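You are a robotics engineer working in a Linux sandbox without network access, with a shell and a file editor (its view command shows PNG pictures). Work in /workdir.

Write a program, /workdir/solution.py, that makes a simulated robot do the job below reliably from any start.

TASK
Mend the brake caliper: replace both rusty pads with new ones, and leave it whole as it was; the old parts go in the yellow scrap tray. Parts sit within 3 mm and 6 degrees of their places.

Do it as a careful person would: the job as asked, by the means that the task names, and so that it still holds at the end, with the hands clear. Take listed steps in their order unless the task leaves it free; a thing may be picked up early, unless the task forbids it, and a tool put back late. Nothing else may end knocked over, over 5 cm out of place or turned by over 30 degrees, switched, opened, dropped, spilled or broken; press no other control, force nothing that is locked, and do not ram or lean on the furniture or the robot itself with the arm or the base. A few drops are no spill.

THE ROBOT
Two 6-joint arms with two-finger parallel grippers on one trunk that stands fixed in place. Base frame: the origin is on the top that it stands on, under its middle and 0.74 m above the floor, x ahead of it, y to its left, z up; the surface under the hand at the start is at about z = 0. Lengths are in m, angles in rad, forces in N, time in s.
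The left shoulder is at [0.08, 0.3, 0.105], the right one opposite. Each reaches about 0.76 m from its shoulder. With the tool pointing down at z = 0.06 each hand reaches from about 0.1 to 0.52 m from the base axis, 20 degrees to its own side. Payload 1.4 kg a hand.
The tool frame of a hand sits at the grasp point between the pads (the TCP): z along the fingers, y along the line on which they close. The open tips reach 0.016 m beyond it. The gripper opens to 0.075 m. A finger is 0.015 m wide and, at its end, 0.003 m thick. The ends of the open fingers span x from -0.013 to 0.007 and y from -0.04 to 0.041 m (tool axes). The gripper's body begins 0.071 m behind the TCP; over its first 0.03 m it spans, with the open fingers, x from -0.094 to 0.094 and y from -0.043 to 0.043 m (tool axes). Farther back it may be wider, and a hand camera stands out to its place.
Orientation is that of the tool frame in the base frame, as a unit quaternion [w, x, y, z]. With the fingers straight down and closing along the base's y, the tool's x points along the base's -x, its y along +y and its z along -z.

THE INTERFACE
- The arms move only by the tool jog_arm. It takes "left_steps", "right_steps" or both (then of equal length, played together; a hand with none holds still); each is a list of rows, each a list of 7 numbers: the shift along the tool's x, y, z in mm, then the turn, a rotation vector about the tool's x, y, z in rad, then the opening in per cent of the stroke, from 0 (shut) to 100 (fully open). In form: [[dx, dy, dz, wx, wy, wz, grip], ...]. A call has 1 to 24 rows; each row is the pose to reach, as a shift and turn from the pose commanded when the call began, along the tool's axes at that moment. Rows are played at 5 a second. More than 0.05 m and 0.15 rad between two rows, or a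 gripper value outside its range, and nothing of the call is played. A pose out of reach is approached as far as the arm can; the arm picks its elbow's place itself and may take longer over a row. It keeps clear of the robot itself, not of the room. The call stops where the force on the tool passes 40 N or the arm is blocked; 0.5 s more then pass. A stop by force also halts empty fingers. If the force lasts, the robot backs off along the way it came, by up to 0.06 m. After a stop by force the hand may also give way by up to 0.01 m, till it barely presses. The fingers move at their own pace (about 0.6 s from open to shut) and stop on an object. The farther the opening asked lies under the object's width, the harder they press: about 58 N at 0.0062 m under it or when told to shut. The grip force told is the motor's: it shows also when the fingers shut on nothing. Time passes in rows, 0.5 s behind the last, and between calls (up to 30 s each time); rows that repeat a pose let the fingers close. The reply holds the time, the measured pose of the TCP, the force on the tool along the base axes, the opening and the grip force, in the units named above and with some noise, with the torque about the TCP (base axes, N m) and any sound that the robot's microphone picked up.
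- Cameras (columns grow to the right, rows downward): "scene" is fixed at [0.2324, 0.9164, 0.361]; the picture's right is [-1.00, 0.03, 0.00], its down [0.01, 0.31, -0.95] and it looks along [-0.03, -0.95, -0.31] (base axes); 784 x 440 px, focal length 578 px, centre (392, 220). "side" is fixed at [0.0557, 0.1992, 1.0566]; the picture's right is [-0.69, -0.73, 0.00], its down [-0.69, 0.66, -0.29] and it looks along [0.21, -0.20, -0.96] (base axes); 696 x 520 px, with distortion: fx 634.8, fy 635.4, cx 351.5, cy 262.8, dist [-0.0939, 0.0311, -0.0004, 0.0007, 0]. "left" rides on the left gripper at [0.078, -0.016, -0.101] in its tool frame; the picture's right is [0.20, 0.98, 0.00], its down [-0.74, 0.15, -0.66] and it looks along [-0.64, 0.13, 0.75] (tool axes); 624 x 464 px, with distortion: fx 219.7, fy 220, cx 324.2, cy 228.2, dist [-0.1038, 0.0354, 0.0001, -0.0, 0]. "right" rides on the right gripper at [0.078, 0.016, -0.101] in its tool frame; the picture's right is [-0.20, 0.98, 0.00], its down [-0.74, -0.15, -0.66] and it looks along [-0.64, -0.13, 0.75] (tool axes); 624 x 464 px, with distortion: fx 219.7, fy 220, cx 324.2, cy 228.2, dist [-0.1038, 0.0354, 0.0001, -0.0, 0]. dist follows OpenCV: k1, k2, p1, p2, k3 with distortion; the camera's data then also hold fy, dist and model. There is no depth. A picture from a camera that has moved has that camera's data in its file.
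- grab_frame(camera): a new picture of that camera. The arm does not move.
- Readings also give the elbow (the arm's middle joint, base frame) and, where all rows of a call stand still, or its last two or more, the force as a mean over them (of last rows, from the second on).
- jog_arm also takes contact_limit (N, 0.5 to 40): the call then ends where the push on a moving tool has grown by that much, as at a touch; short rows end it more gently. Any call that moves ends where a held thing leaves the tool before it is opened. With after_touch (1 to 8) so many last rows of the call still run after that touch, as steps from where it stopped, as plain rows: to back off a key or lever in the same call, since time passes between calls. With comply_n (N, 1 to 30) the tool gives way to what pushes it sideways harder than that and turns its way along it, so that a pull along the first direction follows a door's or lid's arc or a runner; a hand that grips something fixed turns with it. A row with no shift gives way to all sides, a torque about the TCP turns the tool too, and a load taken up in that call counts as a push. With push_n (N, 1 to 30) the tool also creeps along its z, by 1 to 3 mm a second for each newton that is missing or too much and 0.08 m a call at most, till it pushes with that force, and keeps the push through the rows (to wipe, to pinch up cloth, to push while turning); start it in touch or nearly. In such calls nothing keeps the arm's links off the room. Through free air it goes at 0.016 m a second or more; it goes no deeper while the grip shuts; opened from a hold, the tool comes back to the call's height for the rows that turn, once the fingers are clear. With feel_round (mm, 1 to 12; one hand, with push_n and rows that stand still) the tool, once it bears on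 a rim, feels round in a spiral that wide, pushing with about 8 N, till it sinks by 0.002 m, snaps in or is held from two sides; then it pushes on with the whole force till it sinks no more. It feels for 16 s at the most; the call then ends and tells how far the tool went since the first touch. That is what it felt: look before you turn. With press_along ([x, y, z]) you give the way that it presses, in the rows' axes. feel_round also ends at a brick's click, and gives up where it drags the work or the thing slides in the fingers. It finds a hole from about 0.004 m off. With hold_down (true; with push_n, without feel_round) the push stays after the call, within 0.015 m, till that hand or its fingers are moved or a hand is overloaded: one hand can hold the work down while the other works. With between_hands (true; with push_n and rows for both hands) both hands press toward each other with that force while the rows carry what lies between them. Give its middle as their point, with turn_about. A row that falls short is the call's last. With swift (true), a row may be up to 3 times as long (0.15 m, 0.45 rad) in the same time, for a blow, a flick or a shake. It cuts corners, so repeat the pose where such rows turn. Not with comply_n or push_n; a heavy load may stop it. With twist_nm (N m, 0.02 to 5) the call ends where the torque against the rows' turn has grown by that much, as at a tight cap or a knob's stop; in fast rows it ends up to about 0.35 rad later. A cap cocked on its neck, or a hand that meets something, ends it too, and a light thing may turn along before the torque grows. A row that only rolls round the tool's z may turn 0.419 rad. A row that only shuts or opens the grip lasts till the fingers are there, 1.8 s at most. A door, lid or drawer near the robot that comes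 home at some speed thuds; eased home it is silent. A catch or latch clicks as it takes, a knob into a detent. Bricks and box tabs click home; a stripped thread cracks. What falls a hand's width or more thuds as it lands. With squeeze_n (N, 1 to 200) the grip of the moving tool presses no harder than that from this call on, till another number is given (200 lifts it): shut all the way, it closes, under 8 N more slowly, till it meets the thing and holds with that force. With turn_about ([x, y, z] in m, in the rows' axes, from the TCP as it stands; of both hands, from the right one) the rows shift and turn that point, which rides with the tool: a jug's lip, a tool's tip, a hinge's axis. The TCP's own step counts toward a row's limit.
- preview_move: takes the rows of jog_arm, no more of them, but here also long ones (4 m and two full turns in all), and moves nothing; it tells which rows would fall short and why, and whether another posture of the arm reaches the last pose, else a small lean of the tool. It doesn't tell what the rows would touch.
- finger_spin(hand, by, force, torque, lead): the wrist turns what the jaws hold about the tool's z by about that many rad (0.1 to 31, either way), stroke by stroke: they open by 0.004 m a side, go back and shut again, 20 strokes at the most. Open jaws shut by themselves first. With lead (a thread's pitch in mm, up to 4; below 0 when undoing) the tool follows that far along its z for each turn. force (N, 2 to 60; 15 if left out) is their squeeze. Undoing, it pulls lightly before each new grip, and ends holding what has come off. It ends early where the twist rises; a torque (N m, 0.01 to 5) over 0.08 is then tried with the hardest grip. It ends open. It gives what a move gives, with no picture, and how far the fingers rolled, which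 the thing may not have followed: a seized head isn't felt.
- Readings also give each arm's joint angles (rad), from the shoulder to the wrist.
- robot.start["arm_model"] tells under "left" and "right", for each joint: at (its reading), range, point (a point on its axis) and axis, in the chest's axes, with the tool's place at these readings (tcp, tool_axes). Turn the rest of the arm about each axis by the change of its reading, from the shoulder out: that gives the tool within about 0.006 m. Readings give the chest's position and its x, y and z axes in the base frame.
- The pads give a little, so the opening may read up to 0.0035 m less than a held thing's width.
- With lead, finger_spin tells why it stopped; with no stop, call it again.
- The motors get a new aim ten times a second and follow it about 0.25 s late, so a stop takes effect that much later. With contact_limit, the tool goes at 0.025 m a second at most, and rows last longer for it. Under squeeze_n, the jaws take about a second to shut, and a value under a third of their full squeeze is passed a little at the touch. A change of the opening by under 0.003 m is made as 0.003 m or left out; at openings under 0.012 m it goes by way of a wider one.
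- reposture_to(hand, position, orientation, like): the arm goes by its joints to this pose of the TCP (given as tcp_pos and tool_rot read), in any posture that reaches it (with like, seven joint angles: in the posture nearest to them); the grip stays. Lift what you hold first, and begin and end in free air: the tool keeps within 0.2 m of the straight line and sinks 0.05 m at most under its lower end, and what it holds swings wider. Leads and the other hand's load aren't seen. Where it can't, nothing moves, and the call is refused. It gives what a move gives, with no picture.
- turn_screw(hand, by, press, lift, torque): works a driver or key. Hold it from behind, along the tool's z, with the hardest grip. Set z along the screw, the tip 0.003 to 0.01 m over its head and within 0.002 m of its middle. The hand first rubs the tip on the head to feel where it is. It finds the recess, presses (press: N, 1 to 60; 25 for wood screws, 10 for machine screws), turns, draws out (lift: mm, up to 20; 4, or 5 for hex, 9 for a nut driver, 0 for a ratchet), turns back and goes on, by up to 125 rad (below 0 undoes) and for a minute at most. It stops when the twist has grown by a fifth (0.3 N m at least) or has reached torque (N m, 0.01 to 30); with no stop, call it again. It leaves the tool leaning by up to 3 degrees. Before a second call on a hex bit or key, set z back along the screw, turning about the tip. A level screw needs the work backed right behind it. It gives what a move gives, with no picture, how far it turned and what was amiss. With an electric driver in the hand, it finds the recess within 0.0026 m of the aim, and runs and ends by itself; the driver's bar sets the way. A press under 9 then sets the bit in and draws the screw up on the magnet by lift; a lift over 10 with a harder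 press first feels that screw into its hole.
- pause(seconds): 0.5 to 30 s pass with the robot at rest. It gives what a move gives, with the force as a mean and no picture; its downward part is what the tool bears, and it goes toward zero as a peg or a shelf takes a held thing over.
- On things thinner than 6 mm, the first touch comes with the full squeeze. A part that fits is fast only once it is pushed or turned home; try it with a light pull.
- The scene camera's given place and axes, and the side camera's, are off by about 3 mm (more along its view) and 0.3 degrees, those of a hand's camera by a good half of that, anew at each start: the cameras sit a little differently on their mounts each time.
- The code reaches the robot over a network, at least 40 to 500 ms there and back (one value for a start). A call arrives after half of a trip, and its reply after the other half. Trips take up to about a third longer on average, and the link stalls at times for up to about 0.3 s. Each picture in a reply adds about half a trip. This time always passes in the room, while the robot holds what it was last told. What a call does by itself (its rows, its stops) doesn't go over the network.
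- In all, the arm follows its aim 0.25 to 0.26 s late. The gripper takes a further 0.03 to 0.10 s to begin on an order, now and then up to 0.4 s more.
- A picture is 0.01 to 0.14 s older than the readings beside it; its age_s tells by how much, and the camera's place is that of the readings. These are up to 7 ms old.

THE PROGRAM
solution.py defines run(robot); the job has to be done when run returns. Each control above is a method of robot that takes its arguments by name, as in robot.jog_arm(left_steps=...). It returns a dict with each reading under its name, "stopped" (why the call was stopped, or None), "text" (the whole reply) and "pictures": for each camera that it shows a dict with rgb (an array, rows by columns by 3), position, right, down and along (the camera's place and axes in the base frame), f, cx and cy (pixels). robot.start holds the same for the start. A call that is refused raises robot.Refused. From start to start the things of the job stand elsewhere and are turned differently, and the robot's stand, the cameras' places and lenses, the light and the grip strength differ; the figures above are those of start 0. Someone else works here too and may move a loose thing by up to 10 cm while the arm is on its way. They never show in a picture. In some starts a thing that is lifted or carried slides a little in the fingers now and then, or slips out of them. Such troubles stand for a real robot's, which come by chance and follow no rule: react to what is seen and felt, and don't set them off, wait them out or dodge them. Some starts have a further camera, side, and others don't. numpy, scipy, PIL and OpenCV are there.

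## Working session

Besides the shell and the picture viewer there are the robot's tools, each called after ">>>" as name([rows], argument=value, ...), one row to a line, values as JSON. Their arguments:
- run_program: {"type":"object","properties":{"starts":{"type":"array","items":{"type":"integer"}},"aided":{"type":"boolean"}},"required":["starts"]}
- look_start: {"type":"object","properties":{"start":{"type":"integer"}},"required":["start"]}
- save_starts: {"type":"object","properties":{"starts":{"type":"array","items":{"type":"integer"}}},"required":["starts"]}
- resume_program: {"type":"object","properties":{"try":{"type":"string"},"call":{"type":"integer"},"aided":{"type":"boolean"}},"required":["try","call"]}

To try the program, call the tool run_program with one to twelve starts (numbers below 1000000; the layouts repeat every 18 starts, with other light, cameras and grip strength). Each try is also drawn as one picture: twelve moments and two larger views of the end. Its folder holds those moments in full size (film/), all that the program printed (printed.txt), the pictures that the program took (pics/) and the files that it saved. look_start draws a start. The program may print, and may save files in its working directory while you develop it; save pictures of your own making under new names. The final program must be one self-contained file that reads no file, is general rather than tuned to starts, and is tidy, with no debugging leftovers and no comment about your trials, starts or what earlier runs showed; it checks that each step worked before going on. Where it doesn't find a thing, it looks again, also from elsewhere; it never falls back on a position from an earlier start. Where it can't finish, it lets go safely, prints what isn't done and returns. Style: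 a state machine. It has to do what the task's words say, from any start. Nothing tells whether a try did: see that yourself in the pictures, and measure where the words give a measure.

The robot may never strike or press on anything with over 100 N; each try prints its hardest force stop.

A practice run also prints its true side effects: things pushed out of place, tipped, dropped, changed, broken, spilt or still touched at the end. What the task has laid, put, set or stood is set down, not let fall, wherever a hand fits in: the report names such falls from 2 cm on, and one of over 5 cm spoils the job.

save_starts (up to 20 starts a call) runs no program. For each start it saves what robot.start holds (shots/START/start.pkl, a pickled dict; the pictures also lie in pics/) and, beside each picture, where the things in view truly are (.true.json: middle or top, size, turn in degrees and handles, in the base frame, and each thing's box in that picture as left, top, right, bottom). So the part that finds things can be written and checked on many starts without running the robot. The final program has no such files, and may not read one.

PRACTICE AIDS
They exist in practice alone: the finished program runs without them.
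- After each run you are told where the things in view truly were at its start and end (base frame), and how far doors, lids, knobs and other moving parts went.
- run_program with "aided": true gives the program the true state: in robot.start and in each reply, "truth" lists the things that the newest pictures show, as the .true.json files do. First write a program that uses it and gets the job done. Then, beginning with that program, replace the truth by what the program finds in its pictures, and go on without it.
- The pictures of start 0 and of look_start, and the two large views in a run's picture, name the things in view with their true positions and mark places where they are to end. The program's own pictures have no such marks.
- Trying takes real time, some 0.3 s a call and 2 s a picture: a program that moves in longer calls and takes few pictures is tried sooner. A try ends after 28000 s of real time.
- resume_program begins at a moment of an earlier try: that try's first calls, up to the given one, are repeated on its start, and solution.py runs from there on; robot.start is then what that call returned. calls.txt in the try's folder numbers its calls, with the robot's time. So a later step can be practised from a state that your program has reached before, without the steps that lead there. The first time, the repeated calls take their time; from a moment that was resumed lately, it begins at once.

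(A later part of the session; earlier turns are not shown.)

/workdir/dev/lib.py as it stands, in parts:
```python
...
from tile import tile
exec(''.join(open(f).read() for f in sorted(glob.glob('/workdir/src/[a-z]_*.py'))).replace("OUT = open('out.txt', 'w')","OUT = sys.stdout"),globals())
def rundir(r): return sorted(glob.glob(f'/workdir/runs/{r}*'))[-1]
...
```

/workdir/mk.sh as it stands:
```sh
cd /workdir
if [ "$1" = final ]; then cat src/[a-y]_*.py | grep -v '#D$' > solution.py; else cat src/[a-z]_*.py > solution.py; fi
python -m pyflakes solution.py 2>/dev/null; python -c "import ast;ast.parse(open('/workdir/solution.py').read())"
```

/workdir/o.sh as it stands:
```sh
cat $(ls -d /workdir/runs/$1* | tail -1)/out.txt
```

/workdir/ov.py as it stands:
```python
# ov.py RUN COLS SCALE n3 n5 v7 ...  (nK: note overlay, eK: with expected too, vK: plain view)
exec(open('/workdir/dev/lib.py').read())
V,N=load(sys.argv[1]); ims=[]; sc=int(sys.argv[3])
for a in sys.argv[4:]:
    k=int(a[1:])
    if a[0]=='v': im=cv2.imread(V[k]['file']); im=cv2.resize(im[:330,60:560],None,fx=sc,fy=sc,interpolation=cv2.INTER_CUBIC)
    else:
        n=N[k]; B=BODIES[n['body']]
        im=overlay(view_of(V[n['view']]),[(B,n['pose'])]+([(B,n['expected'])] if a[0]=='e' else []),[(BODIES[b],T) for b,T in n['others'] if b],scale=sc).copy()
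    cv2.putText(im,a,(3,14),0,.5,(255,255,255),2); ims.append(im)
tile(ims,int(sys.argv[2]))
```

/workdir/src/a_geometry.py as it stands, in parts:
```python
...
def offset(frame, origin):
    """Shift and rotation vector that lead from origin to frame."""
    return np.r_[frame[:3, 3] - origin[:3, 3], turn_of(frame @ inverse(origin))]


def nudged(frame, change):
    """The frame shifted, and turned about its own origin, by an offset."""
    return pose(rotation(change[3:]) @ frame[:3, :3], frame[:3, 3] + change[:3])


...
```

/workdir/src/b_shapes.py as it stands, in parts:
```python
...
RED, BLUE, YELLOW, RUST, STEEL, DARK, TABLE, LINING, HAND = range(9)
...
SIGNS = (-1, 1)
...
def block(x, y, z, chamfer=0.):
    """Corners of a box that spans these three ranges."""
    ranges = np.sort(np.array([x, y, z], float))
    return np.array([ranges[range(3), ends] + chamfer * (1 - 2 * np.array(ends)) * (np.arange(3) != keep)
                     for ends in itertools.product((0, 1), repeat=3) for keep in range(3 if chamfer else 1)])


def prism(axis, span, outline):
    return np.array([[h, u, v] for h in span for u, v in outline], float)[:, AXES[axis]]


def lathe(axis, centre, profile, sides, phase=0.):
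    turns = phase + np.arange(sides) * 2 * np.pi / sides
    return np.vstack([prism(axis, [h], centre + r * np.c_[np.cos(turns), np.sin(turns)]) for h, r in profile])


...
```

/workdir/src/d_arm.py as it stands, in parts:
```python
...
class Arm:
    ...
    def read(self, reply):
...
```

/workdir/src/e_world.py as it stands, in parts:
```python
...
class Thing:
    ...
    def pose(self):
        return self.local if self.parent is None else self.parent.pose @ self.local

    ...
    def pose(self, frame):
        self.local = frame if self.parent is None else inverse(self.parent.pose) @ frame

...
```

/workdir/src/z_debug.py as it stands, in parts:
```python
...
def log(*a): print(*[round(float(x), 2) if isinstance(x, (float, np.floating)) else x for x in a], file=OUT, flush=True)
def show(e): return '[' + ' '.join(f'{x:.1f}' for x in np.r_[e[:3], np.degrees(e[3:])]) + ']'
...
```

>>> run_program(starts=[0], aided=true)

```text
start 0: the program crashed; ended at 61 s after 51 calls; force stops 0; side effects: bp pin1 is still touched; picture: runs/009_start0/film.png
truly, at the start (base frame, m): new blue pad middle [0.15, -0.057, 0.043], turned -126.0 degrees; new blue pad middle [0.207, -0.098, 0.043], turned -126.0 degrees; pad spring middle [0.31, 0.05, 0.087], turned -90.0 degrees; pad pin middle [0.302, 0.074, 0.087], turned -90.0 degrees; pad pin middle [0.302, 0.026, 0.087], turned -90.0 degrees; rusty pad middle [0.296, 0.05, 0.063], turned -90.0 degrees; rusty pad middle [0.324, 0.05, 0.063], turned 90.0 degrees; scrap top [0.27, 0.305, 0.004], turned -90.0 degrees; yellow scrap tray middle [0.27, 0.305, 0.014], turned -90.0 degrees; brake fluid bottle middle [0.63, -0.37, 0.088], turned -90.0 degrees; copper grease can middle [0.62, -0.47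, 0.108], turned -105.0 degrees; leaflet middle [0.531, 0.02, 0.133], turned -105.0 degrees; pad holder middle [0.178, -0.078, 0.013], turned -126.0 degrees; brake pad box middle [0.62, 0.54, 0.038], turned -86.0 degrees
truly, at the end (base frame, m): new blue pad middle [0.15, -0.057, 0.043], turned -126.0 degrees; new blue pad middle [0.207, -0.098, 0.043], turned -126.0 degrees; pad spring middle [0.31, 0.05, 0.087], turned -90.0 degrees; pad pin middle [0.302, 0.074, 0.087], turned -90.0 degrees; pad pin middle [0.223, 0.026, 0.086], turned -90.0 degrees; rusty pad middle [0.296, 0.05, 0.063], turned -90.0 degrees; rusty pad middle [0.324, 0.05, 0.063], turned 90.0 degrees; scrap top [0.27, 0.305, 0.004], turned -90.0 degrees; pad holder middle [0.178, -0.078, 0.013], turned -126.0 degrees; yellow scrap tray middle [0.27, 0.305, 0.014], turned -90.0 degrees; leaflet middle [0.531, 0.02, 0.133], turned -105.0 degrees; brake fluid bottle middle [0.63, -0.37, 0.088], turned -90.0 degrees; copper grease can middle [0.62, -0.47, 0.108], turned -105.0 degrees
Traceback (most recent call last):
  File "solution.py", line 1134, in run
    state = state()
  File "solution.py", line 1035, in draw_pin
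    self.slide_pin(side, PARKED, 3)
    ~~~~~~~~~~~~~~^^^^^^^^^^^^^^^^^
  File "solution.py", line 978, in slide_pin
    arm.glide(self.pin_tool(side, goal), force * direction)
    ~~~~~~~~~^^^^^^^^^^^^^^^^^^^^^^^^^^^^^^^^^^^^^^^^^^^^^^
  File "solution.py", line 583, in glide
    self.send([nudged(self.aim(goal, force), self.trim)], step, .06)
    ~~~~~~~~~^^^^^^^^^^^^^^^^^^^^^^^^^^^^^^^^^^^^^^^^^^^^^^^^^^^^^^^
  File "solution.py", line 574, in send
    reply = self.robot.jog_arm(**{self.side + '_steps': rows}, **options)
Refused: -1584.1486209060658 is not a number from -1500 to 1500
```

```bash
cd /workdir; sh o.sh
```

```text
== survey
calibrate left 0.93 [ 1.59 -1.43 -2.35]
calibrate right 0.9 [0.39 0.46 3.46]
discover caliper [(0.76, array([305.,  42.]), 0), (0.72, array([304.,  38.]), 0), (0.7, array([305.,  38.]), -10)]
  #2 n0 caliper q0.73 n920 l0.90 [-1.5 -3.5 3.2 -1.0 -0.5 -4.8] 
  #3 n1 caliper q0.78 n790 l0.92 [7.0 0.7 1.0 0.7 -0.2 -0.2] 
discover tray [(0.93, array([266., 304.]), 0), (0.87, array([272., 298.]), -10), (0.86, array([272., 304.]), 10)]
  #4 n2 tray q0.57 n298 l0.97 [1.0 -1.2 -0.9 -0.0 0.2 -2.0] 
discover holder [(0.68, array([174., -77.]), -30), (0.65, array([170., -77.]), -40), (0.6, array([165., -72.]), 150)]
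  #5 n3 holder q0.73 n228 l0.52 [-1.5 -1.8 0.3 0.2 0.4 -3.3] 
== choose
== draw_pin
  #6 n4 caliper q0.71 n675 l0.90 [1.8 -0.7 1.3 -0.3 -0.2 0.2] 
  #6 n5 pin q0.68 n135 l0.62 [-0.5 -0.0 -0.0 -0.0 -0.2 0.3] 
  #7 n6 caliper q0.66 n583 l0.89 [-0.5 -0.1 0.3 -0.0 0.0 -0.0] 
  #7 n7 pin q0.67 n112 l0.66 [-1.3 0.0 -0.0 -0.0 -0.3 0.6] 
  #8 n8 caliper q0.63 n544 l0.91 [-0.6 -1.4 0.2 -0.1 0.0 -0.1] 
  #8 n9 pin q0.66 n93 l0.66 [-0.0 0.0 0.0 0.0 0.1 -0.6] 
grasp pin 13.5 [0.5 -0.1 0.6 -0.2 -0.3 0.2]
  slide 6 F0.0 [4.3 -0.8 0.2 -0.3 -0.9 0.4] [2.4, -1.6, 0.6]  [(0, 0, 87, 0.0, 0)]
  slide 7 F1.3 [3.7 -1.4 -0.1 -0.1 -1.2 0.3] [4.6, 0.8, 0.3]  [(0, 0, 87, 0.0, 0)]
  slide 8 F2.5 [4.1 -1.5 -0.1 -0.1 -1.4 0.3] [6.0, -2.3, -0.8]  [(0, 0, 87, 0.0, 1)]
  slide 9 F3.9 [4.3 -1.4 -0.4 -0.1 -1.5 0.2] [6.0, 0.7, 0.0]  [(0, 0, 87, 0.0, 1)]
  slide 9 F5.3 [3.1 -1.3 -0.4 0.1 -1.4 0.2] [10.1, -0.1, 0.1]  [(1, 0, 87, 1.0, 0)]
  slide 11 F6.3 [2.6 -0.8 -0.6 0.4 -1.3 0.1] [8.0, 0.1, -0.3]  [(3, 0, 87, 0.0, 0)]
  slide 13 F7.2 [2.9 -0.9 -0.5 0.4 -1.3 0.1] [10.3, 0.1, 0.7]  [(5, 0, 87, 0.0, 0)]
  slide 15 F8.1 [0.0 -0.8 -0.4 0.4 -1.1 -0.2] [10.4, -0.7, -0.3]  [(10, 0, 87, 0.0, 0)]
  slide 20 F8.2 [0.2 -1.0 -0.7 0.4 -1.2 -0.1] [10.4, -0.1, 0.1]  [(14, 0, 87, 0.0, 0)]
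  slide 25 F8.3 [0.7 -0.7 -0.5 0.3 -1.2 -0.3] [10.2, -1.1, -0.3]  [(19, 0, 87, 0.0, 0)]
  slide 29 F8.5 [0.6 -0.7 -0.2 0.3 -0.8 -0.4] [10.7, -1.2, 0.1]  [(23, 0, 87, 0.0, 0)]
  slide 33 F8.7 [0.2 -0.8 -0.3 0.2 -1.1 -0.4] [10.6, -0.2, 0.6]  [(27, 0, 87, 0.0, 0)]
  slide 38 F8.9 [0.6 -0.8 -0.6 0.2 -1.1 -0.4] [10.3, -2.1, 0.8]  [(32, 0, 87, 0.0, 0)]
  slide 42 F9.1 [0.1 -0.7 -0.9 0.1 -1.3 -0.4] [10.4, -1.1, 0.9]  [(36, 0, 87, 0.0, 0)]
  slide 47 F9.2 [0.7 -1.3 -0.7 -0.0 -1.2 -0.2] [9.5, -0.7, -0.8]  [(40, 0, 87, 0.0, 0)]
  slide 51 F9.5 [-14.7 1.0 -3.5 0.6 2.9 -1.3] [3.5, -1.2, 3.2] pop [(62, 1, 85, -1.0, 3)]
  slide 69 F0.0 [-2.5 -1.3 -1.5 -0.0 0.7 0.0] [0.3, 2.2, 0.1]  [(69, 0, 86, 0.0, 2)]
  #9 n10 caliper q0.76 n583 l0.83 [-1.1 -1.9 0.7 -0.0 -0.1 -0.4] 
  #9 n11 pin q0.70 n131 l0.81 [-0.7 0.1 -0.6 -0.0 -2.7 0.4] 
popped 72.44 [(71, 0, 86, 0.0, 2)]
  slide 69 F0.0 [3.9 1.7 0.4 -0.0 -0.1 0.1] [-0.8, -0.5, 0.2]  [(65, 1, 87, -1.0, 0)]
  #10 n12 caliper q0.80 n613 l0.82 [-0.9 -1.0 -0.5 0.0 0.1 -0.2] 
  #10 n13 pin q0.70 n131 l0.83 [-0.4 0.1 -0.0 -0.0 -0.3 0.0] 
cpu 7.51 clock 60.4
```

```bash
cd /workdir; cat > sub.py <<'EOF'
def sub(p,a,b,n=1):
    p='/workdir/src/'+{'a':'a_geometry','b':'b_shapes','c':'c_vision','d':'d_arm','e':'e_world','f':'f_job','z':'z_debug'}[p]+'.py'
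    s=open(p).read(); assert s.count(a)>=1,(p,a); assert n!=1 or s.count(a)==1,('many',p,a); open(p,'w').write(s.replace(a,b))
EOF
python - <<'EOF'
from sub import sub
sub('d',"self.command = self.command @ frames[-1]","self.command = path[first + len(rows) - 1]")
sub('d',"path += [nudged(last, way * (k + 1) / count) for k in range(count)]","path += [nudged(last, way * k / count) for k in range(1, count)] + [target]")
sub('f',"            log('  lift', part, show(offset(arm.pose, start)))  #D\n","            log('  lift', part, show(offset(arm.pose, start)))  #D\n")
EOF
sh mk.sh
```

```text
(no output)
```

>>> run_program(starts=[0], aided=true)

```text
start 0: the program crashed; ended at 273 s after 234 calls; force stops 0; side effects: none; picture: runs/010_start0/film.png
truly, at the start (base frame, m): new blue pad middle [0.15, -0.057, 0.043], turned -126.0 degrees; new blue pad middle [0.207, -0.098, 0.043], turned -126.0 degrees; pad spring middle [0.31, 0.05, 0.087], turned -90.0 degrees; pad pin middle [0.302, 0.074, 0.087], turned -90.0 degrees; pad pin middle [0.302, 0.026, 0.087], turned -90.0 degrees; rusty pad middle [0.296, 0.05, 0.063], turned -90.0 degrees; rusty pad middle [0.324, 0.05, 0.063], turned 90.0 degrees; scrap top [0.27, 0.305, 0.004], turned -90.0 degrees; yellow scrap tray middle [0.27, 0.305, 0.014], turned -90.0 degrees; brake fluid bottle middle [0.63, -0.37, 0.088], turned -90.0 degrees; copper grease can middle [0.62, -0.47, 0.108], turned -105.0 degrees; leaflet middle [0.531, 0.02, 0.133], turned -105.0 degrees; pad holder middle [0.178, -0.078, 0.013], turned -126.0 degrees; brake pad box middle [0.62, 0.54, 0.038], turned -86.0 degrees
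truly, at the end (base frame, m): new blue pad middle [0.31, -0.204, 0.033], turned -78.0 degrees; new blue pad middle [0.207, -0.098, 0.043], turned -126.0 degrees; pad spring middle [0.117, 0.118, 0.006], turned -30.0 degrees; pad pin middle [0.234, 0.074, 0.084], turned -91.0 degrees; pad pin middle [0.234, 0.026, 0.084], turned -90.0 degrees; rusty pad middle [0.262, 0.25, 0.012], turned -26.0 degrees; rusty pad middle [0.267, 0.336, 0.012], turned -174.0 degrees; scrap top [0.27, 0.304, 0.004], turned -90.0 degrees; yellow scrap tray middle [0.27, 0.304, 0.014], turned -90.0 degrees; pad holder middle [0.178, -0.078, 0.013], turned -126.0 degrees; leaflet middle [0.531, 0.02, 0.133], turned -105.0 degrees; brake fluid bottle middle [0.63, -0.37, 0.088], turned -90.0 degrees; copper grease can middle [0.62, -0.47, 0.108], turned -105.0 degrees; brake pad box middle [0.62, 0.54, 0.038], turned -86.0 degrees
Traceback (most recent call last):
  File "solution.py", line 1134, in run
    state = state()
  File "solution.py", line 1096, in fit_pad
    self.grasp(arm, pad, pad_grip(90 * side, TILT), 26, 5)
    ~~~~~~~~~~^^^^^^^^^^^^^^^^^^^^^^^^^^^^^^^^^^^^^^^^^^^^
  File "solution.py", line 859, in grasp
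    arm.travel(at(z=35) @ thing.pose @ grip, CRUISE)
    ~~~~~~~~~~^^^^^^^^^^^^^^^^^^^^^^^^^^^^^^^^^^^^^^
  File "solution.py", line 600, in travel
    raise Trouble(f'the {self.side} hand cannot reach a place')
<run_path>.Trouble: the left hand cannot reach a place
```

```bash
cd /workdir; sh o.sh | grep -v 'slide [0-4]' | tail -n +22
```

```text
  slide 7 F2.6 [4.1 -1.6 0.2 -0.1 -1.3 -0.0] [5.9, -0.1, -0.5]  [(0, 0, 87, 0.0, 1)]
  slide 8 F3.9 [3.8 -1.9 0.5 -0.4 -1.5 -0.1] [9.4, -2.2, 0.5]  [(0, 0, 87, 0.0, 0)]
  slide 9 F5.1 [2.9 -1.6 -0.4 0.0 -1.4 -0.1] [8.9, -0.8, -0.7]  [(2, 0, 87, 0.0, 0)]
  slide 56 F0.0 [2.2 -1.1 0.4 -0.2 -0.3 -0.1] [-0.2, 1.1, -0.1] pop [(53, 0, 86, 0.0, 0)]
  slide 59 F0.7 [0.2 -1.2 0.1 -0.2 -0.2 -0.2] [0.6, 2.6, 0.6]  [(57, 0, 86, 0.0, 0)]
  slide 63 F0.8 [0.3 -0.9 0.4 -0.2 -0.2 -0.2] [1.4, -1.9, 0.4]  [(62, 0, 87, 0.0, 0)]
  slide 68 F0.9 [0.2 -0.8 0.1 -0.2 -0.3 -0.2] [1.4, -1.7, 1.4]  [(67, 0, 86, 0.0, 0)]
  slide 69 F1.0 [1.1 -0.9 -0.0 -0.3 -0.2 -0.3] [0.7, -2.1, 0.3]  [(67, 0, 86, 0.0, 0)]
  slide 69 F1.4 [-0.7 -0.7 -0.0 -0.4 -0.0 -0.6] [1.8, -0.2, -0.2]  [(68, 0, 86, 0.0, 0)]
  #9 n10 caliper q0.74 n587 l0.84 [-0.6 -1.1 0.5 -0.1 -0.0 -0.2] 
  #9 n11 pin q0.66 n114 l0.83 [-0.6 0.1 -0.6 -0.0 -1.6 0.3] 
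popped 68.72 [(68, 0, 86, 0.0, 0)]
parking 67.56 [(68, 0, 87, 0.0, 0)]
  #10 n12 caliper q0.75 n659 l0.85 [0.7 0.2 0.3 -0.0 -0.1 0.1] 
  #10 n13 pin q0.65 n226 l0.74 [-0.7 0.7 -0.5 0.0 -0.3 -0.3] 
parked 68.09 [(68, 0, 84, 0.0, 3)]
== choose
== draw_pin
  #11 n14 caliper q0.73 n677 l0.89 [-0.4 0.4 -0.3 0.1 0.1 0.0] 
  #11 n15 pin q0.64 n132 l0.70 [0.2 0.0 0.0 -0.0 -0.3 0.4] 
  #12 n16 caliper q0.69 n584 l0.88 [0.2 0.2 0.4 -0.0 -0.0 0.1] 
  #12 n17 pin q0.60 n110 l0.70 [-0.4 -0.0 -0.0 -0.0 -0.1 0.0] 
  #13 n18 caliper q0.58 n512 l0.91 [-0.4 -0.1 0.1 0.0 0.0 -0.1] 
  #13 n19 pin q0.63 n100 l0.57 [-0.5 0.0 0.0 0.0 -0.1 -0.1] 
grasp pin 13.5 [0.9 0.3 -0.1 -0.2 -0.1 0.1]
  slide 5 F0.0 [3.6 -1.2 -0.3 -0.2 -0.9 0.3] [3.3, 2.1, 0.3]  [(0, 0, 87, 0.0, 0)]
  slide 6 F1.2 [4.1 -1.6 -0.7 -0.2 -1.3 0.2] [4.7, 1.3, 0.2]  [(0, 0, 87, 0.0, 1)]
  slide 7 F2.5 [3.9 -2.1 -0.5 -0.3 -1.6 0.1] [7.7, -2.0, 0.4]  [(0, 0, 87, 0.0, 0)]
  slide 8 F3.8 [4.4 -2.1 -0.2 -0.3 -1.8 0.3] [6.8, -3.0, -0.1]  [(0, 0, 87, 1.0, 0)]
  slide 8 F5.3 [3.7 -1.7 -0.9 0.0 -1.6 0.1] [10.0, 2.4, 0.5]  [(0, 0, 87, 1.0, 0)]
  slide 9 F6.5 [3.5 -1.4 -0.8 -0.1 -1.7 -0.1] [9.9, -1.8, 0.2]  [(1, 0, 87, 0.0, 0)]
  slide 67 F0.0 [-3.4 -0.6 -2.3 -0.0 1.1 -0.3] [0.7, -1.4, -0.2]  [(70, 1, 85, 0.0, 2)]
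  #14 n20 caliper q0.74 n633 l0.80 [-0.9 -1.5 0.6 -0.1 -0.1 -0.3] 
  #14 n21 pin q0.62 n111 l0.87 [-0.3 0.0 -0.3 -0.1 -2.6 0.4] 
popped 72.32 [(72, 0, 86, 0.0, 2)]
  slide 69 F0.0 [0.3 0.8 -0.4 -0.0 -0.4 0.2] [-0.5, 1.6, 0.3]  [(69, 0, 86, -1.0, 0)]
  #15 n22 caliper q0.74 n636 l0.80 [0.7 0.8 0.0 0.0 -0.1 0.2] 
  #15 n23 pin q0.65 n125 l0.83 [-0.4 0.1 -0.3 -0.0 -0.2 0.0] 
parking 69.04 [(68, 0, 86, -1.0, 0)]
  #16 n24 caliper q0.79 n749 l0.86 [0.3 -0.0 0.2 0.0 -0.1 0.0] 
  #16 n25 pin q0.75 n259 l0.72 [-0.5 1.1 -0.1 0.0 -0.0 -0.5] 
parked 69.46 [(68, 0, 84, -1.0, 4)]
== choose
== lift_spring
  #17 n26 caliper q0.70 n452 l0.79 [1.1 0.3 0.2 -0.1 0.0 0.2] 
  #17 n27 spring q0.74 n281 l0.93 [-0.2 -0.0 0.0 -0.6 0.2 0.1] 
  #18 n28 caliper q0.69 n419 l0.86 [0.4 -0.1 0.3 -0.1 -0.0 0.0] 
  #18 n29 spring q0.83 n252 l0.90 [0.1 -0.1 -0.2 -0.3 -0.4 0.2] 
  #19 n30 caliper q0.66 n388 l0.89 [-0.2 -0.1 0.2 -0.1 0.0 -0.1] 
  #19 n31 spring q0.81 n212 l0.81 [0.1 0.0 -0.2 0.2 -0.2 0.1] 
grasp spring 49.4 [-0.3 -0.2 -0.5 0.1 0.2 0.0]
pin 68.09 [(68, 0, 84, 0.0, 3)]
pin 69.46 [(68, 0, 84, -1.0, 4)]
  lift 12 [-0.2 -0.2 10.6 0.1 0.1 -0.1]
  lift 24 [-0.2 -0.6 22.2 0.1 0.0 -0.2]
  lift 36 [0.2 -1.1 34.5 0.0 -0.0 -0.2]
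  #20 n32 spring q0.69 n184 l0.82 [-0.1 -0.4 0.3 -0.2 0.0 0.1] 
spot 28 [110. 115.] 60.0
  #21 n33 spring q0.61 n186 l0.92 [-0.3 0.1 0.5 0.5 0.9 -0.1] 
bare 0.95 1.0
  lower 8 [0.2 -0.1 8.3 0.2 0.1 -0.0]
  lower 6 [0.8 0.1 6.8 0.3 0.1 0.1]
  lower 4 [0.6 1.1 4.7 0.3 0.1 -0.0]
  lower 2 [0.8 0.7 2.2 0.3 0.1 -0.0]
  lower 0 [0.5 0.4 0.6 0.3 0.1 -0.0]
  lower -2 [0.6 0.8 0.1 0.4 -0.1 -0.1]
  lower -4 [1.3 1.5 -1.1 0.7 -0.2 -0.2]
  lower -6 [1.6 1.7 -2.1 0.6 -0.3 -0.2]
  #22 n34 spring q0.73 n260 l0.98 [2.7 -0.0 -0.2 0.1 0.0 -0.1] 
== choose
== scrap_pad
  #23 n35 caliper q0.67 n483 l0.84 [0.8 -0.4 0.6 -0.1 -0.1 0.1] 
  #23 n36 old pad q0.75 n156 l0.64 [0.0 -0.1 0.0 -0.0 0.2 0.0] 
  #24 n37 caliper q0.68 n453 l0.90 [-0.5 -0.2 -0.0 -0.0 0.0 -0.1] 
  #24 n38 old pad q0.66 n127 l0.63 [-0.1 0.1 -0.0 -0.0 -0.3 -0.1] 
  #25 n39 caliper q0.68 n424 l0.88 [-0.3 -0.3 0.3 -0.1 0.0 -0.1] 
  #25 n40 old pad q0.62 n122 l0.57 [-0.1 0.0 -0.0 -0.0 0.2 0.1] 
grasp old pad 4.9 [-0.4 0.0 -0.5 -0.0 -0.1 0.0]
  lift 12 [-0.3 0.2 10.7 0.1 0.1 -0.0]
  lift 24 [-0.2 0.4 22.3 0.1 -0.1 0.0]
  lift 36 [-0.0 0.6 34.0 0.1 0.1 -0.0]
  lift 48 [0.1 0.9 45.6 0.1 -0.0 0.0]
  lift 60 [-0.9 2.4 57.9 0.2 -0.2 0.1]
  lift 72 [-2.4 3.0 70.2 0.3 -0.0 0.1]
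  lift 84 [-1.9 2.8 74.5 0.3 -0.0 0.1]
  #26 n41 old pad q0.72 n143 l0.52 [-0.1 0.2 -0.5 0.4 -0.0 0.1] 
  #27 n42 caliper q0.71 n457 l0.76 [0.6 -1.4 0.6 -0.2 -0.1 -0.1] 
tray [(13, 60, 45), (13, 90, -45), (9, 105, -45), (2, 45, 45), (-1, 120, -45), (-4, 75, 45)]
  #28 n43 tray q0.83 n162 l0.97 [-4.3 -2.2 -0.9 0.0 0.3 1.6] 
  lower 44 [0.6 5.7 38.9 1.5 -0.8 -0.4]
  lower 38 [0.8 5.6 33.4 1.6 -1.0 -0.5]
  lower 32 [1.3 5.7 26.7 1.6 -1.0 -0.5]
  lower 26 [1.6 4.8 21.1 1.6 -0.9 -0.4]
  lower 20 [1.7 5.4 14.9 1.6 -0.8 -0.4]
  lower 14 [1.1 5.8 9.1 1.6 -0.8 -0.3]
  lower 8 [1.5 5.7 3.0 1.6 -0.9 -0.5]
  lower 6 [0.8 5.4 1.1 1.6 -0.8 -0.4]
  lower 4 [-0.0 4.9 0.1 1.4 -0.7 -0.3]
  lower 2 [-0.4 3.6 0.1 1.0 -0.4 -0.1]
  lower 0 [-2.0 1.3 -0.1 0.6 0.1 0.0]
  lower -2 [-2.0 -0.4 -0.3 -0.0 0.5 0.3]
  lower -4 [-2.6 -2.2 -0.3 -0.4 0.6 0.5]
laid  [([-48, 200, 12], -26.0, 90), ([14, 0, 63], 90.0, 0)]
== choose
== scrap_pad
  #30 n44 caliper q0.74 n487 l0.71 [0.2 -0.3 0.3 -0.1 -0.0 -0.0] 
  #30 n45 old pad q0.75 n199 l0.56 [-0.4 -0.1 0.0 0.0 0.5 0.0] 
  #31 n46 caliper q0.64 n438 l0.83 [0.6 0.6 0.1 0.0 -0.0 0.1] 
  #31 n47 old pad q0.79 n153 l0.56 [-0.0 0.1 -0.0 -0.0 0.1 0.0] 
  #32 n48 caliper q0.66 n414 l0.76 [-0.0 -0.4 0.4 -0.1 -0.0 -0.0] 
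  #32 n49 old pad q0.59 n116 l0.58 [-0.2 0.1 -0.0 -0.0 0.1 0.0] 
grasp old pad 4.9 [-0.1 0.0 -0.3 0.2 0.1 -0.0]
  lift 12 [0.0 0.3 9.9 0.2 0.1 -0.0]
  lift 24 [0.0 -0.1 22.3 0.3 0.1 -0.0]
  lift 36 [0.3 0.1 34.4 0.2 0.1 -0.0]
  lift 48 [-1.1 0.7 46.2 0.5 0.3 -0.1]
  lift 60 [-2.0 1.6 57.9 0.5 0.3 -0.0]
  lift 72 [-0.3 1.4 71.6 0.4 0.3 0.1]
  lift 84 [-0.6 2.0 75.0 0.4 0.3 0.2]
  #33 n50 old pad q0.54 n153 l0.47 [0.2 -0.6 -0.1 -0.6 -0.2 0.2] 
  #34 n51 caliper q0.64 n442 l0.73 [1.0 -0.2 0.4 -0.1 -0.1 0.1] 
tray [(14, 270, -45), (7, 255, -45), (3, 315, 45), (-1, 300, 45), (-2, 240, -45), (-5, 285, 45)]
  #35 n52 tray q0.71 n145 l0.89 [-0.7 -4.0 -0.7 -0.1 0.2 -2.3] 
  lower 44 [-1.2 4.8 38.4 2.1 0.2 -0.6]
  lower 38 [-2.0 4.8 32.1 1.8 0.3 -0.6]
  lower 32 [-2.2 5.2 26.6 1.8 0.3 -0.6]
  lower 26 [-2.6 4.6 20.3 1.8 0.3 -0.6]
  lower 20 [-2.9 4.7 14.6 1.8 0.3 -0.6]
  lower 14 [-3.1 4.3 8.5 1.9 0.2 -0.6]
  lower 8 [-3.3 4.6 2.6 1.9 0.2 -0.6]
  lower 6 [-3.0 3.6 1.9 1.7 0.2 -0.4]
  lower 4 [-2.0 2.3 1.7 1.0 0.1 -0.3]
  lower 2 [-1.5 1.5 1.5 0.8 -0.0 -0.3]
  lower 0 [-0.8 -0.0 1.2 0.3 -0.3 0.0]
  lower -2 [0.4 -2.5 1.1 -0.5 -0.3 0.2]
laid  [([-48, 200, 12], -26.0, 90), ([-43, 286, 12], -174.0, 90)]
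== choose
== fetch_pad
  #37 n53 holder q0.42 n176 l0.65 [7.5 3.7 2.0 0.2 -0.4 0.3] BAD
  #37 n54 holder q0.75 n257 l0.71 [9.9 7.1 1.4 -0.3 -0.2 0.1] 
  #37 n55 new pad q0.93 n215 l0.81 [0.4 0.2 0.1 0.3 0.6 -0.1] 
  #38 n56 holder q0.86 n272 l0.78 [0.8 -0.5 -0.3 -0.1 0.2 -0.1] 
  #38 n57 new pad q0.92 n187 l0.86 [-0.0 0.1 0.0 0.1 0.1 0.2] 
  #39 n58 holder q0.87 n283 l0.85 [0.2 -0.5 0.0 -0.0 0.2 -0.0] 
  #39 n59 new pad q0.94 n180 l0.86 [0.0 0.1 0.0 -0.3 -0.3 0.1] 
grasp new pad 4.9 [-0.5 0.3 -0.3 0.0 0.1 -0.1]
  lift 12 [-0.6 -0.3 11.7 -0.2 0.1 0.1]
  lift 24 [-0.7 -0.5 23.5 -0.2 0.0 -0.0]
  lift 36 [-0.8 -0.3 35.3 -0.2 0.1 0.0]
  #40 n60 new pad q0.86 n138 l0.87 [-0.4 -0.2 0.4 -0.1 0.4 0.1] 
spot 28 [ 305. -200.] 15.0
  #41 n61 new pad q0.99 n151 l0.82 [0.1 0.6 0.2 0.5 -0.1 -0.0] 
bare 0.76 0.89
  lower 8 [-0.6 0.0 7.6 0.0 0.2 0.2]
  lower 6 [-0.2 -0.2 6.7 0.0 0.2 0.2]
  lower 4 [0.4 -0.1 4.6 0.0 0.2 0.2]
  lower 2 [0.5 -0.6 2.4 -0.1 0.2 0.2]
  lower 0 [0.0 -0.7 0.3 -0.1 0.2 0.2]
  lower -2 [0.4 -0.3 -1.2 0.0 0.2 0.2]
  lower -4 [0.3 -0.4 -1.5 0.1 0.0 0.2]
  lower -6 [0.2 -0.8 -2.0 0.1 0.0 0.2]
  #42 n62 new pad q0.98 n251 l0.80 [1.0 -0.8 -0.2 0.1 -0.2 0.1] 
stood [([0, -254, 33], -78.0, 0), ([-103, -148, 43], -126.0, 0)]
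== choose
== fit_pad
cpu 16.81 clock 273.3
```

```bash
cd /workdir; python ov.py 010 3 1 v27 v34 v35 v36 v41 v42 && cp v/c.png v/d.png; python ov.py 010 2 3 n51 n28
```

```text
(no output)
```

View /workdir/v/d.png

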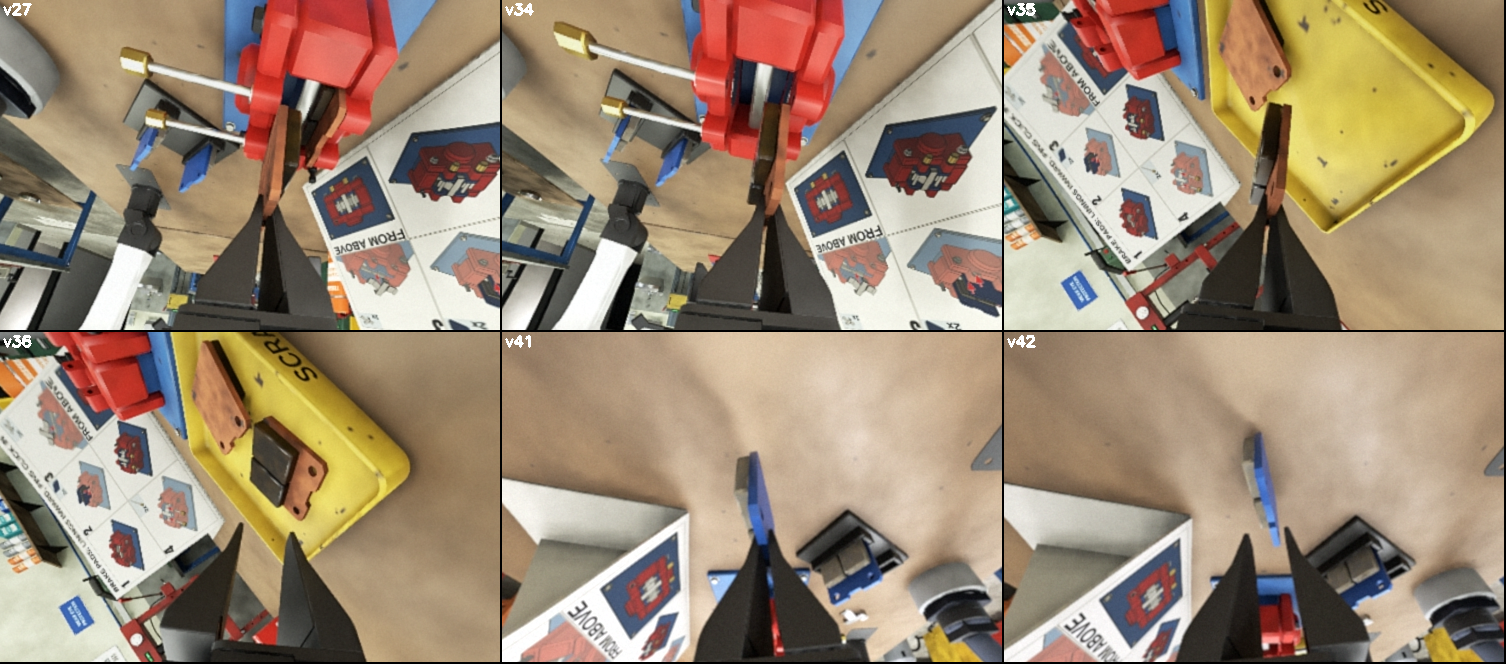

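View /workdir/v/c.png

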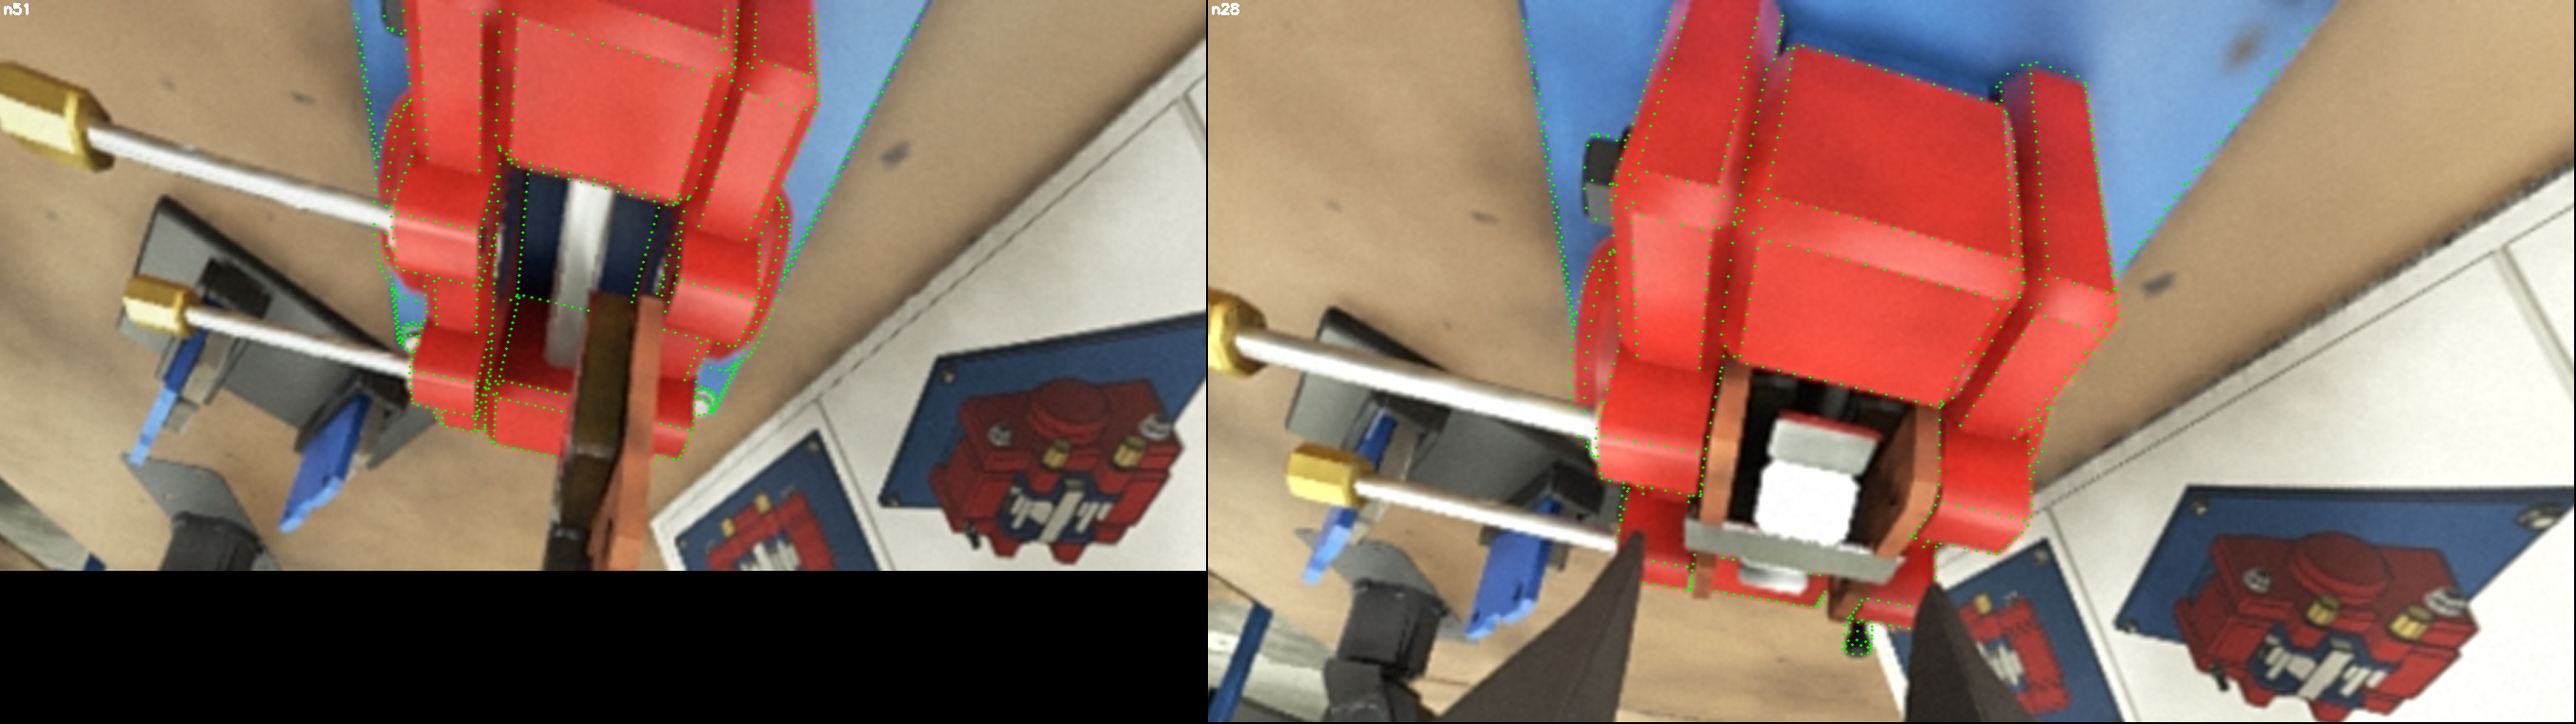

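```bash
cd /workdir; python - <<'EOF'
from sub import sub
sub('d','''        """Degrees left to the nearest joint limit at this pose."""''','''        """Degrees left at this pose to the nearest joint limit, or to a nearly straight elbow."""''')
sub('d',"return np.degrees(min((joints - self.limits[:, 0]).min(), (self.limits[:, 1] - joints).min()))","return np.degrees(min(*(joints - self.limits[:, 0]), *(self.limits[:, 1] - joints), joints[2] - .8))")
sub('b',"(block((3, 15), (s * 1.9, s * 30), (2, 42)), lining)","(block((3, 15), (s * 1.9, s * 30), (0, 42)), lining)")
sub('b',"""             (lathe('z', (31.9, -54), [(76, 4.6), (94.1, 4.6)], 10), DARK)]""","""             (lathe('z', (31.9, -54), [(76, 4.6), (94.1, 4.6)], 10), DARK),
             (prism('x', (-5, 5), [(s * y, z) for s in SIGNS for y, z in ((35, 8), (35, 60), (12, 66))]), STEEL)]""")
EOF
sh mk.sh
```

```text
(no output)
```

>>> run_program(starts=[0], aided=true)

```text
start 0: the program crashed; ended at 494 s after 424 calls; force stops 0; side effects: bp pin1 is still touched; picture: runs/011_start0/film.png
truly, at the start (base frame, m): new blue pad middle [0.15, -0.057, 0.043], turned -126.0 degrees; new blue pad middle [0.207, -0.098, 0.043], turned -126.0 degrees; pad spring middle [0.31, 0.05, 0.087], turned -90.0 degrees; pad pin middle [0.302, 0.074, 0.087], turned -90.0 degrees; pad pin middle [0.302, 0.026, 0.087], turned -90.0 degrees; rusty pad middle [0.296, 0.05, 0.063], turned -90.0 degrees; rusty pad middle [0.324, 0.05, 0.063], turned 90.0 degrees; scrap top [0.27, 0.305, 0.004], turned -90.0 degrees; yellow scrap tray middle [0.27, 0.305, 0.014], turned -90.0 degrees; brake fluid bottle middle [0.63, -0.37, 0.088], turned -90.0 degrees; copper grease can middle [0.62,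 -0.47, 0.108], turned -105.0 degrees; leaflet middle [0.531, 0.02, 0.133], turned -105.0 degrees; pad holder middle [0.178, -0.078, 0.013], turned -126.0 degrees; brake pad box middle [0.62, 0.54, 0.038], turned -86.0 degrees
truly, at the end (base frame, m): new blue pad middle [0.296, 0.049, 0.063], turned -90.0 degrees; new blue pad middle [0.324, 0.051, 0.063], turned 90.0 degrees; pad spring middle [0.31, 0.053, 0.09], turned -93.0 degrees; pad pin middle [0.232, 0.074, 0.084], turned -90.0 degrees; pad pin middle [0.301, 0.026, 0.087], turned -90.0 degrees; rusty pad middle [0.272, 0.271, 0.012], turned -1.0 degrees; rusty pad middle [0.267, 0.343, 0.012], turned -178.0 degrees; scrap top [0.27, 0.305, 0.004], turned -90.0 degrees; pad holder middle [0.178, -0.078, 0.013], turned -126.0 degrees; leaflet middle [0.531, 0.02, 0.133], turned -105.0 degrees; yellow scrap tray middle [0.27, 0.305, 0.014], turned -90.0 degrees; brake fluid bottle middle [0.63, -0.37, 0.088], turned -90.0 degrees; copper grease can middle [0.62, -0.47, 0.108], turned -105.0 degrees
Traceback (most recent call last):
  File "solution.py", line 1135, in run
    state = state()
  File "solution.py", line 1116, in push_pin
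    self.slide_pin(side, -12, 30)
    ~~~~~~~~~~~~~~^^^^^^^^^^^^^^^
  File "solution.py", line 979, in slide_pin
    arm.glide(self.pin_tool(side, goal), force * direction)
    ~~~~~~~~~^^^^^^^^^^^^^^^^^^^^^^^^^^^^^^^^^^^^^^^^^^^^^^
  File "solution.py", line 584, in glide
    self.send([nudged(self.aim(goal, force), self.trim)], step, .06)
    ~~~~~~~~~^^^^^^^^^^^^^^^^^^^^^^^^^^^^^^^^^^^^^^^^^^^^^^^^^^^^^^^
  File "solution.py", line 580, in send
    raise Trouble(f'the {self.side} hand was stopped: {reply["stopped"]}')
<run_path>.Trouble: the left hand was stopped: stopped in row 1 (left hand): the arm was blocked; the commanded pose is now the measured one
```

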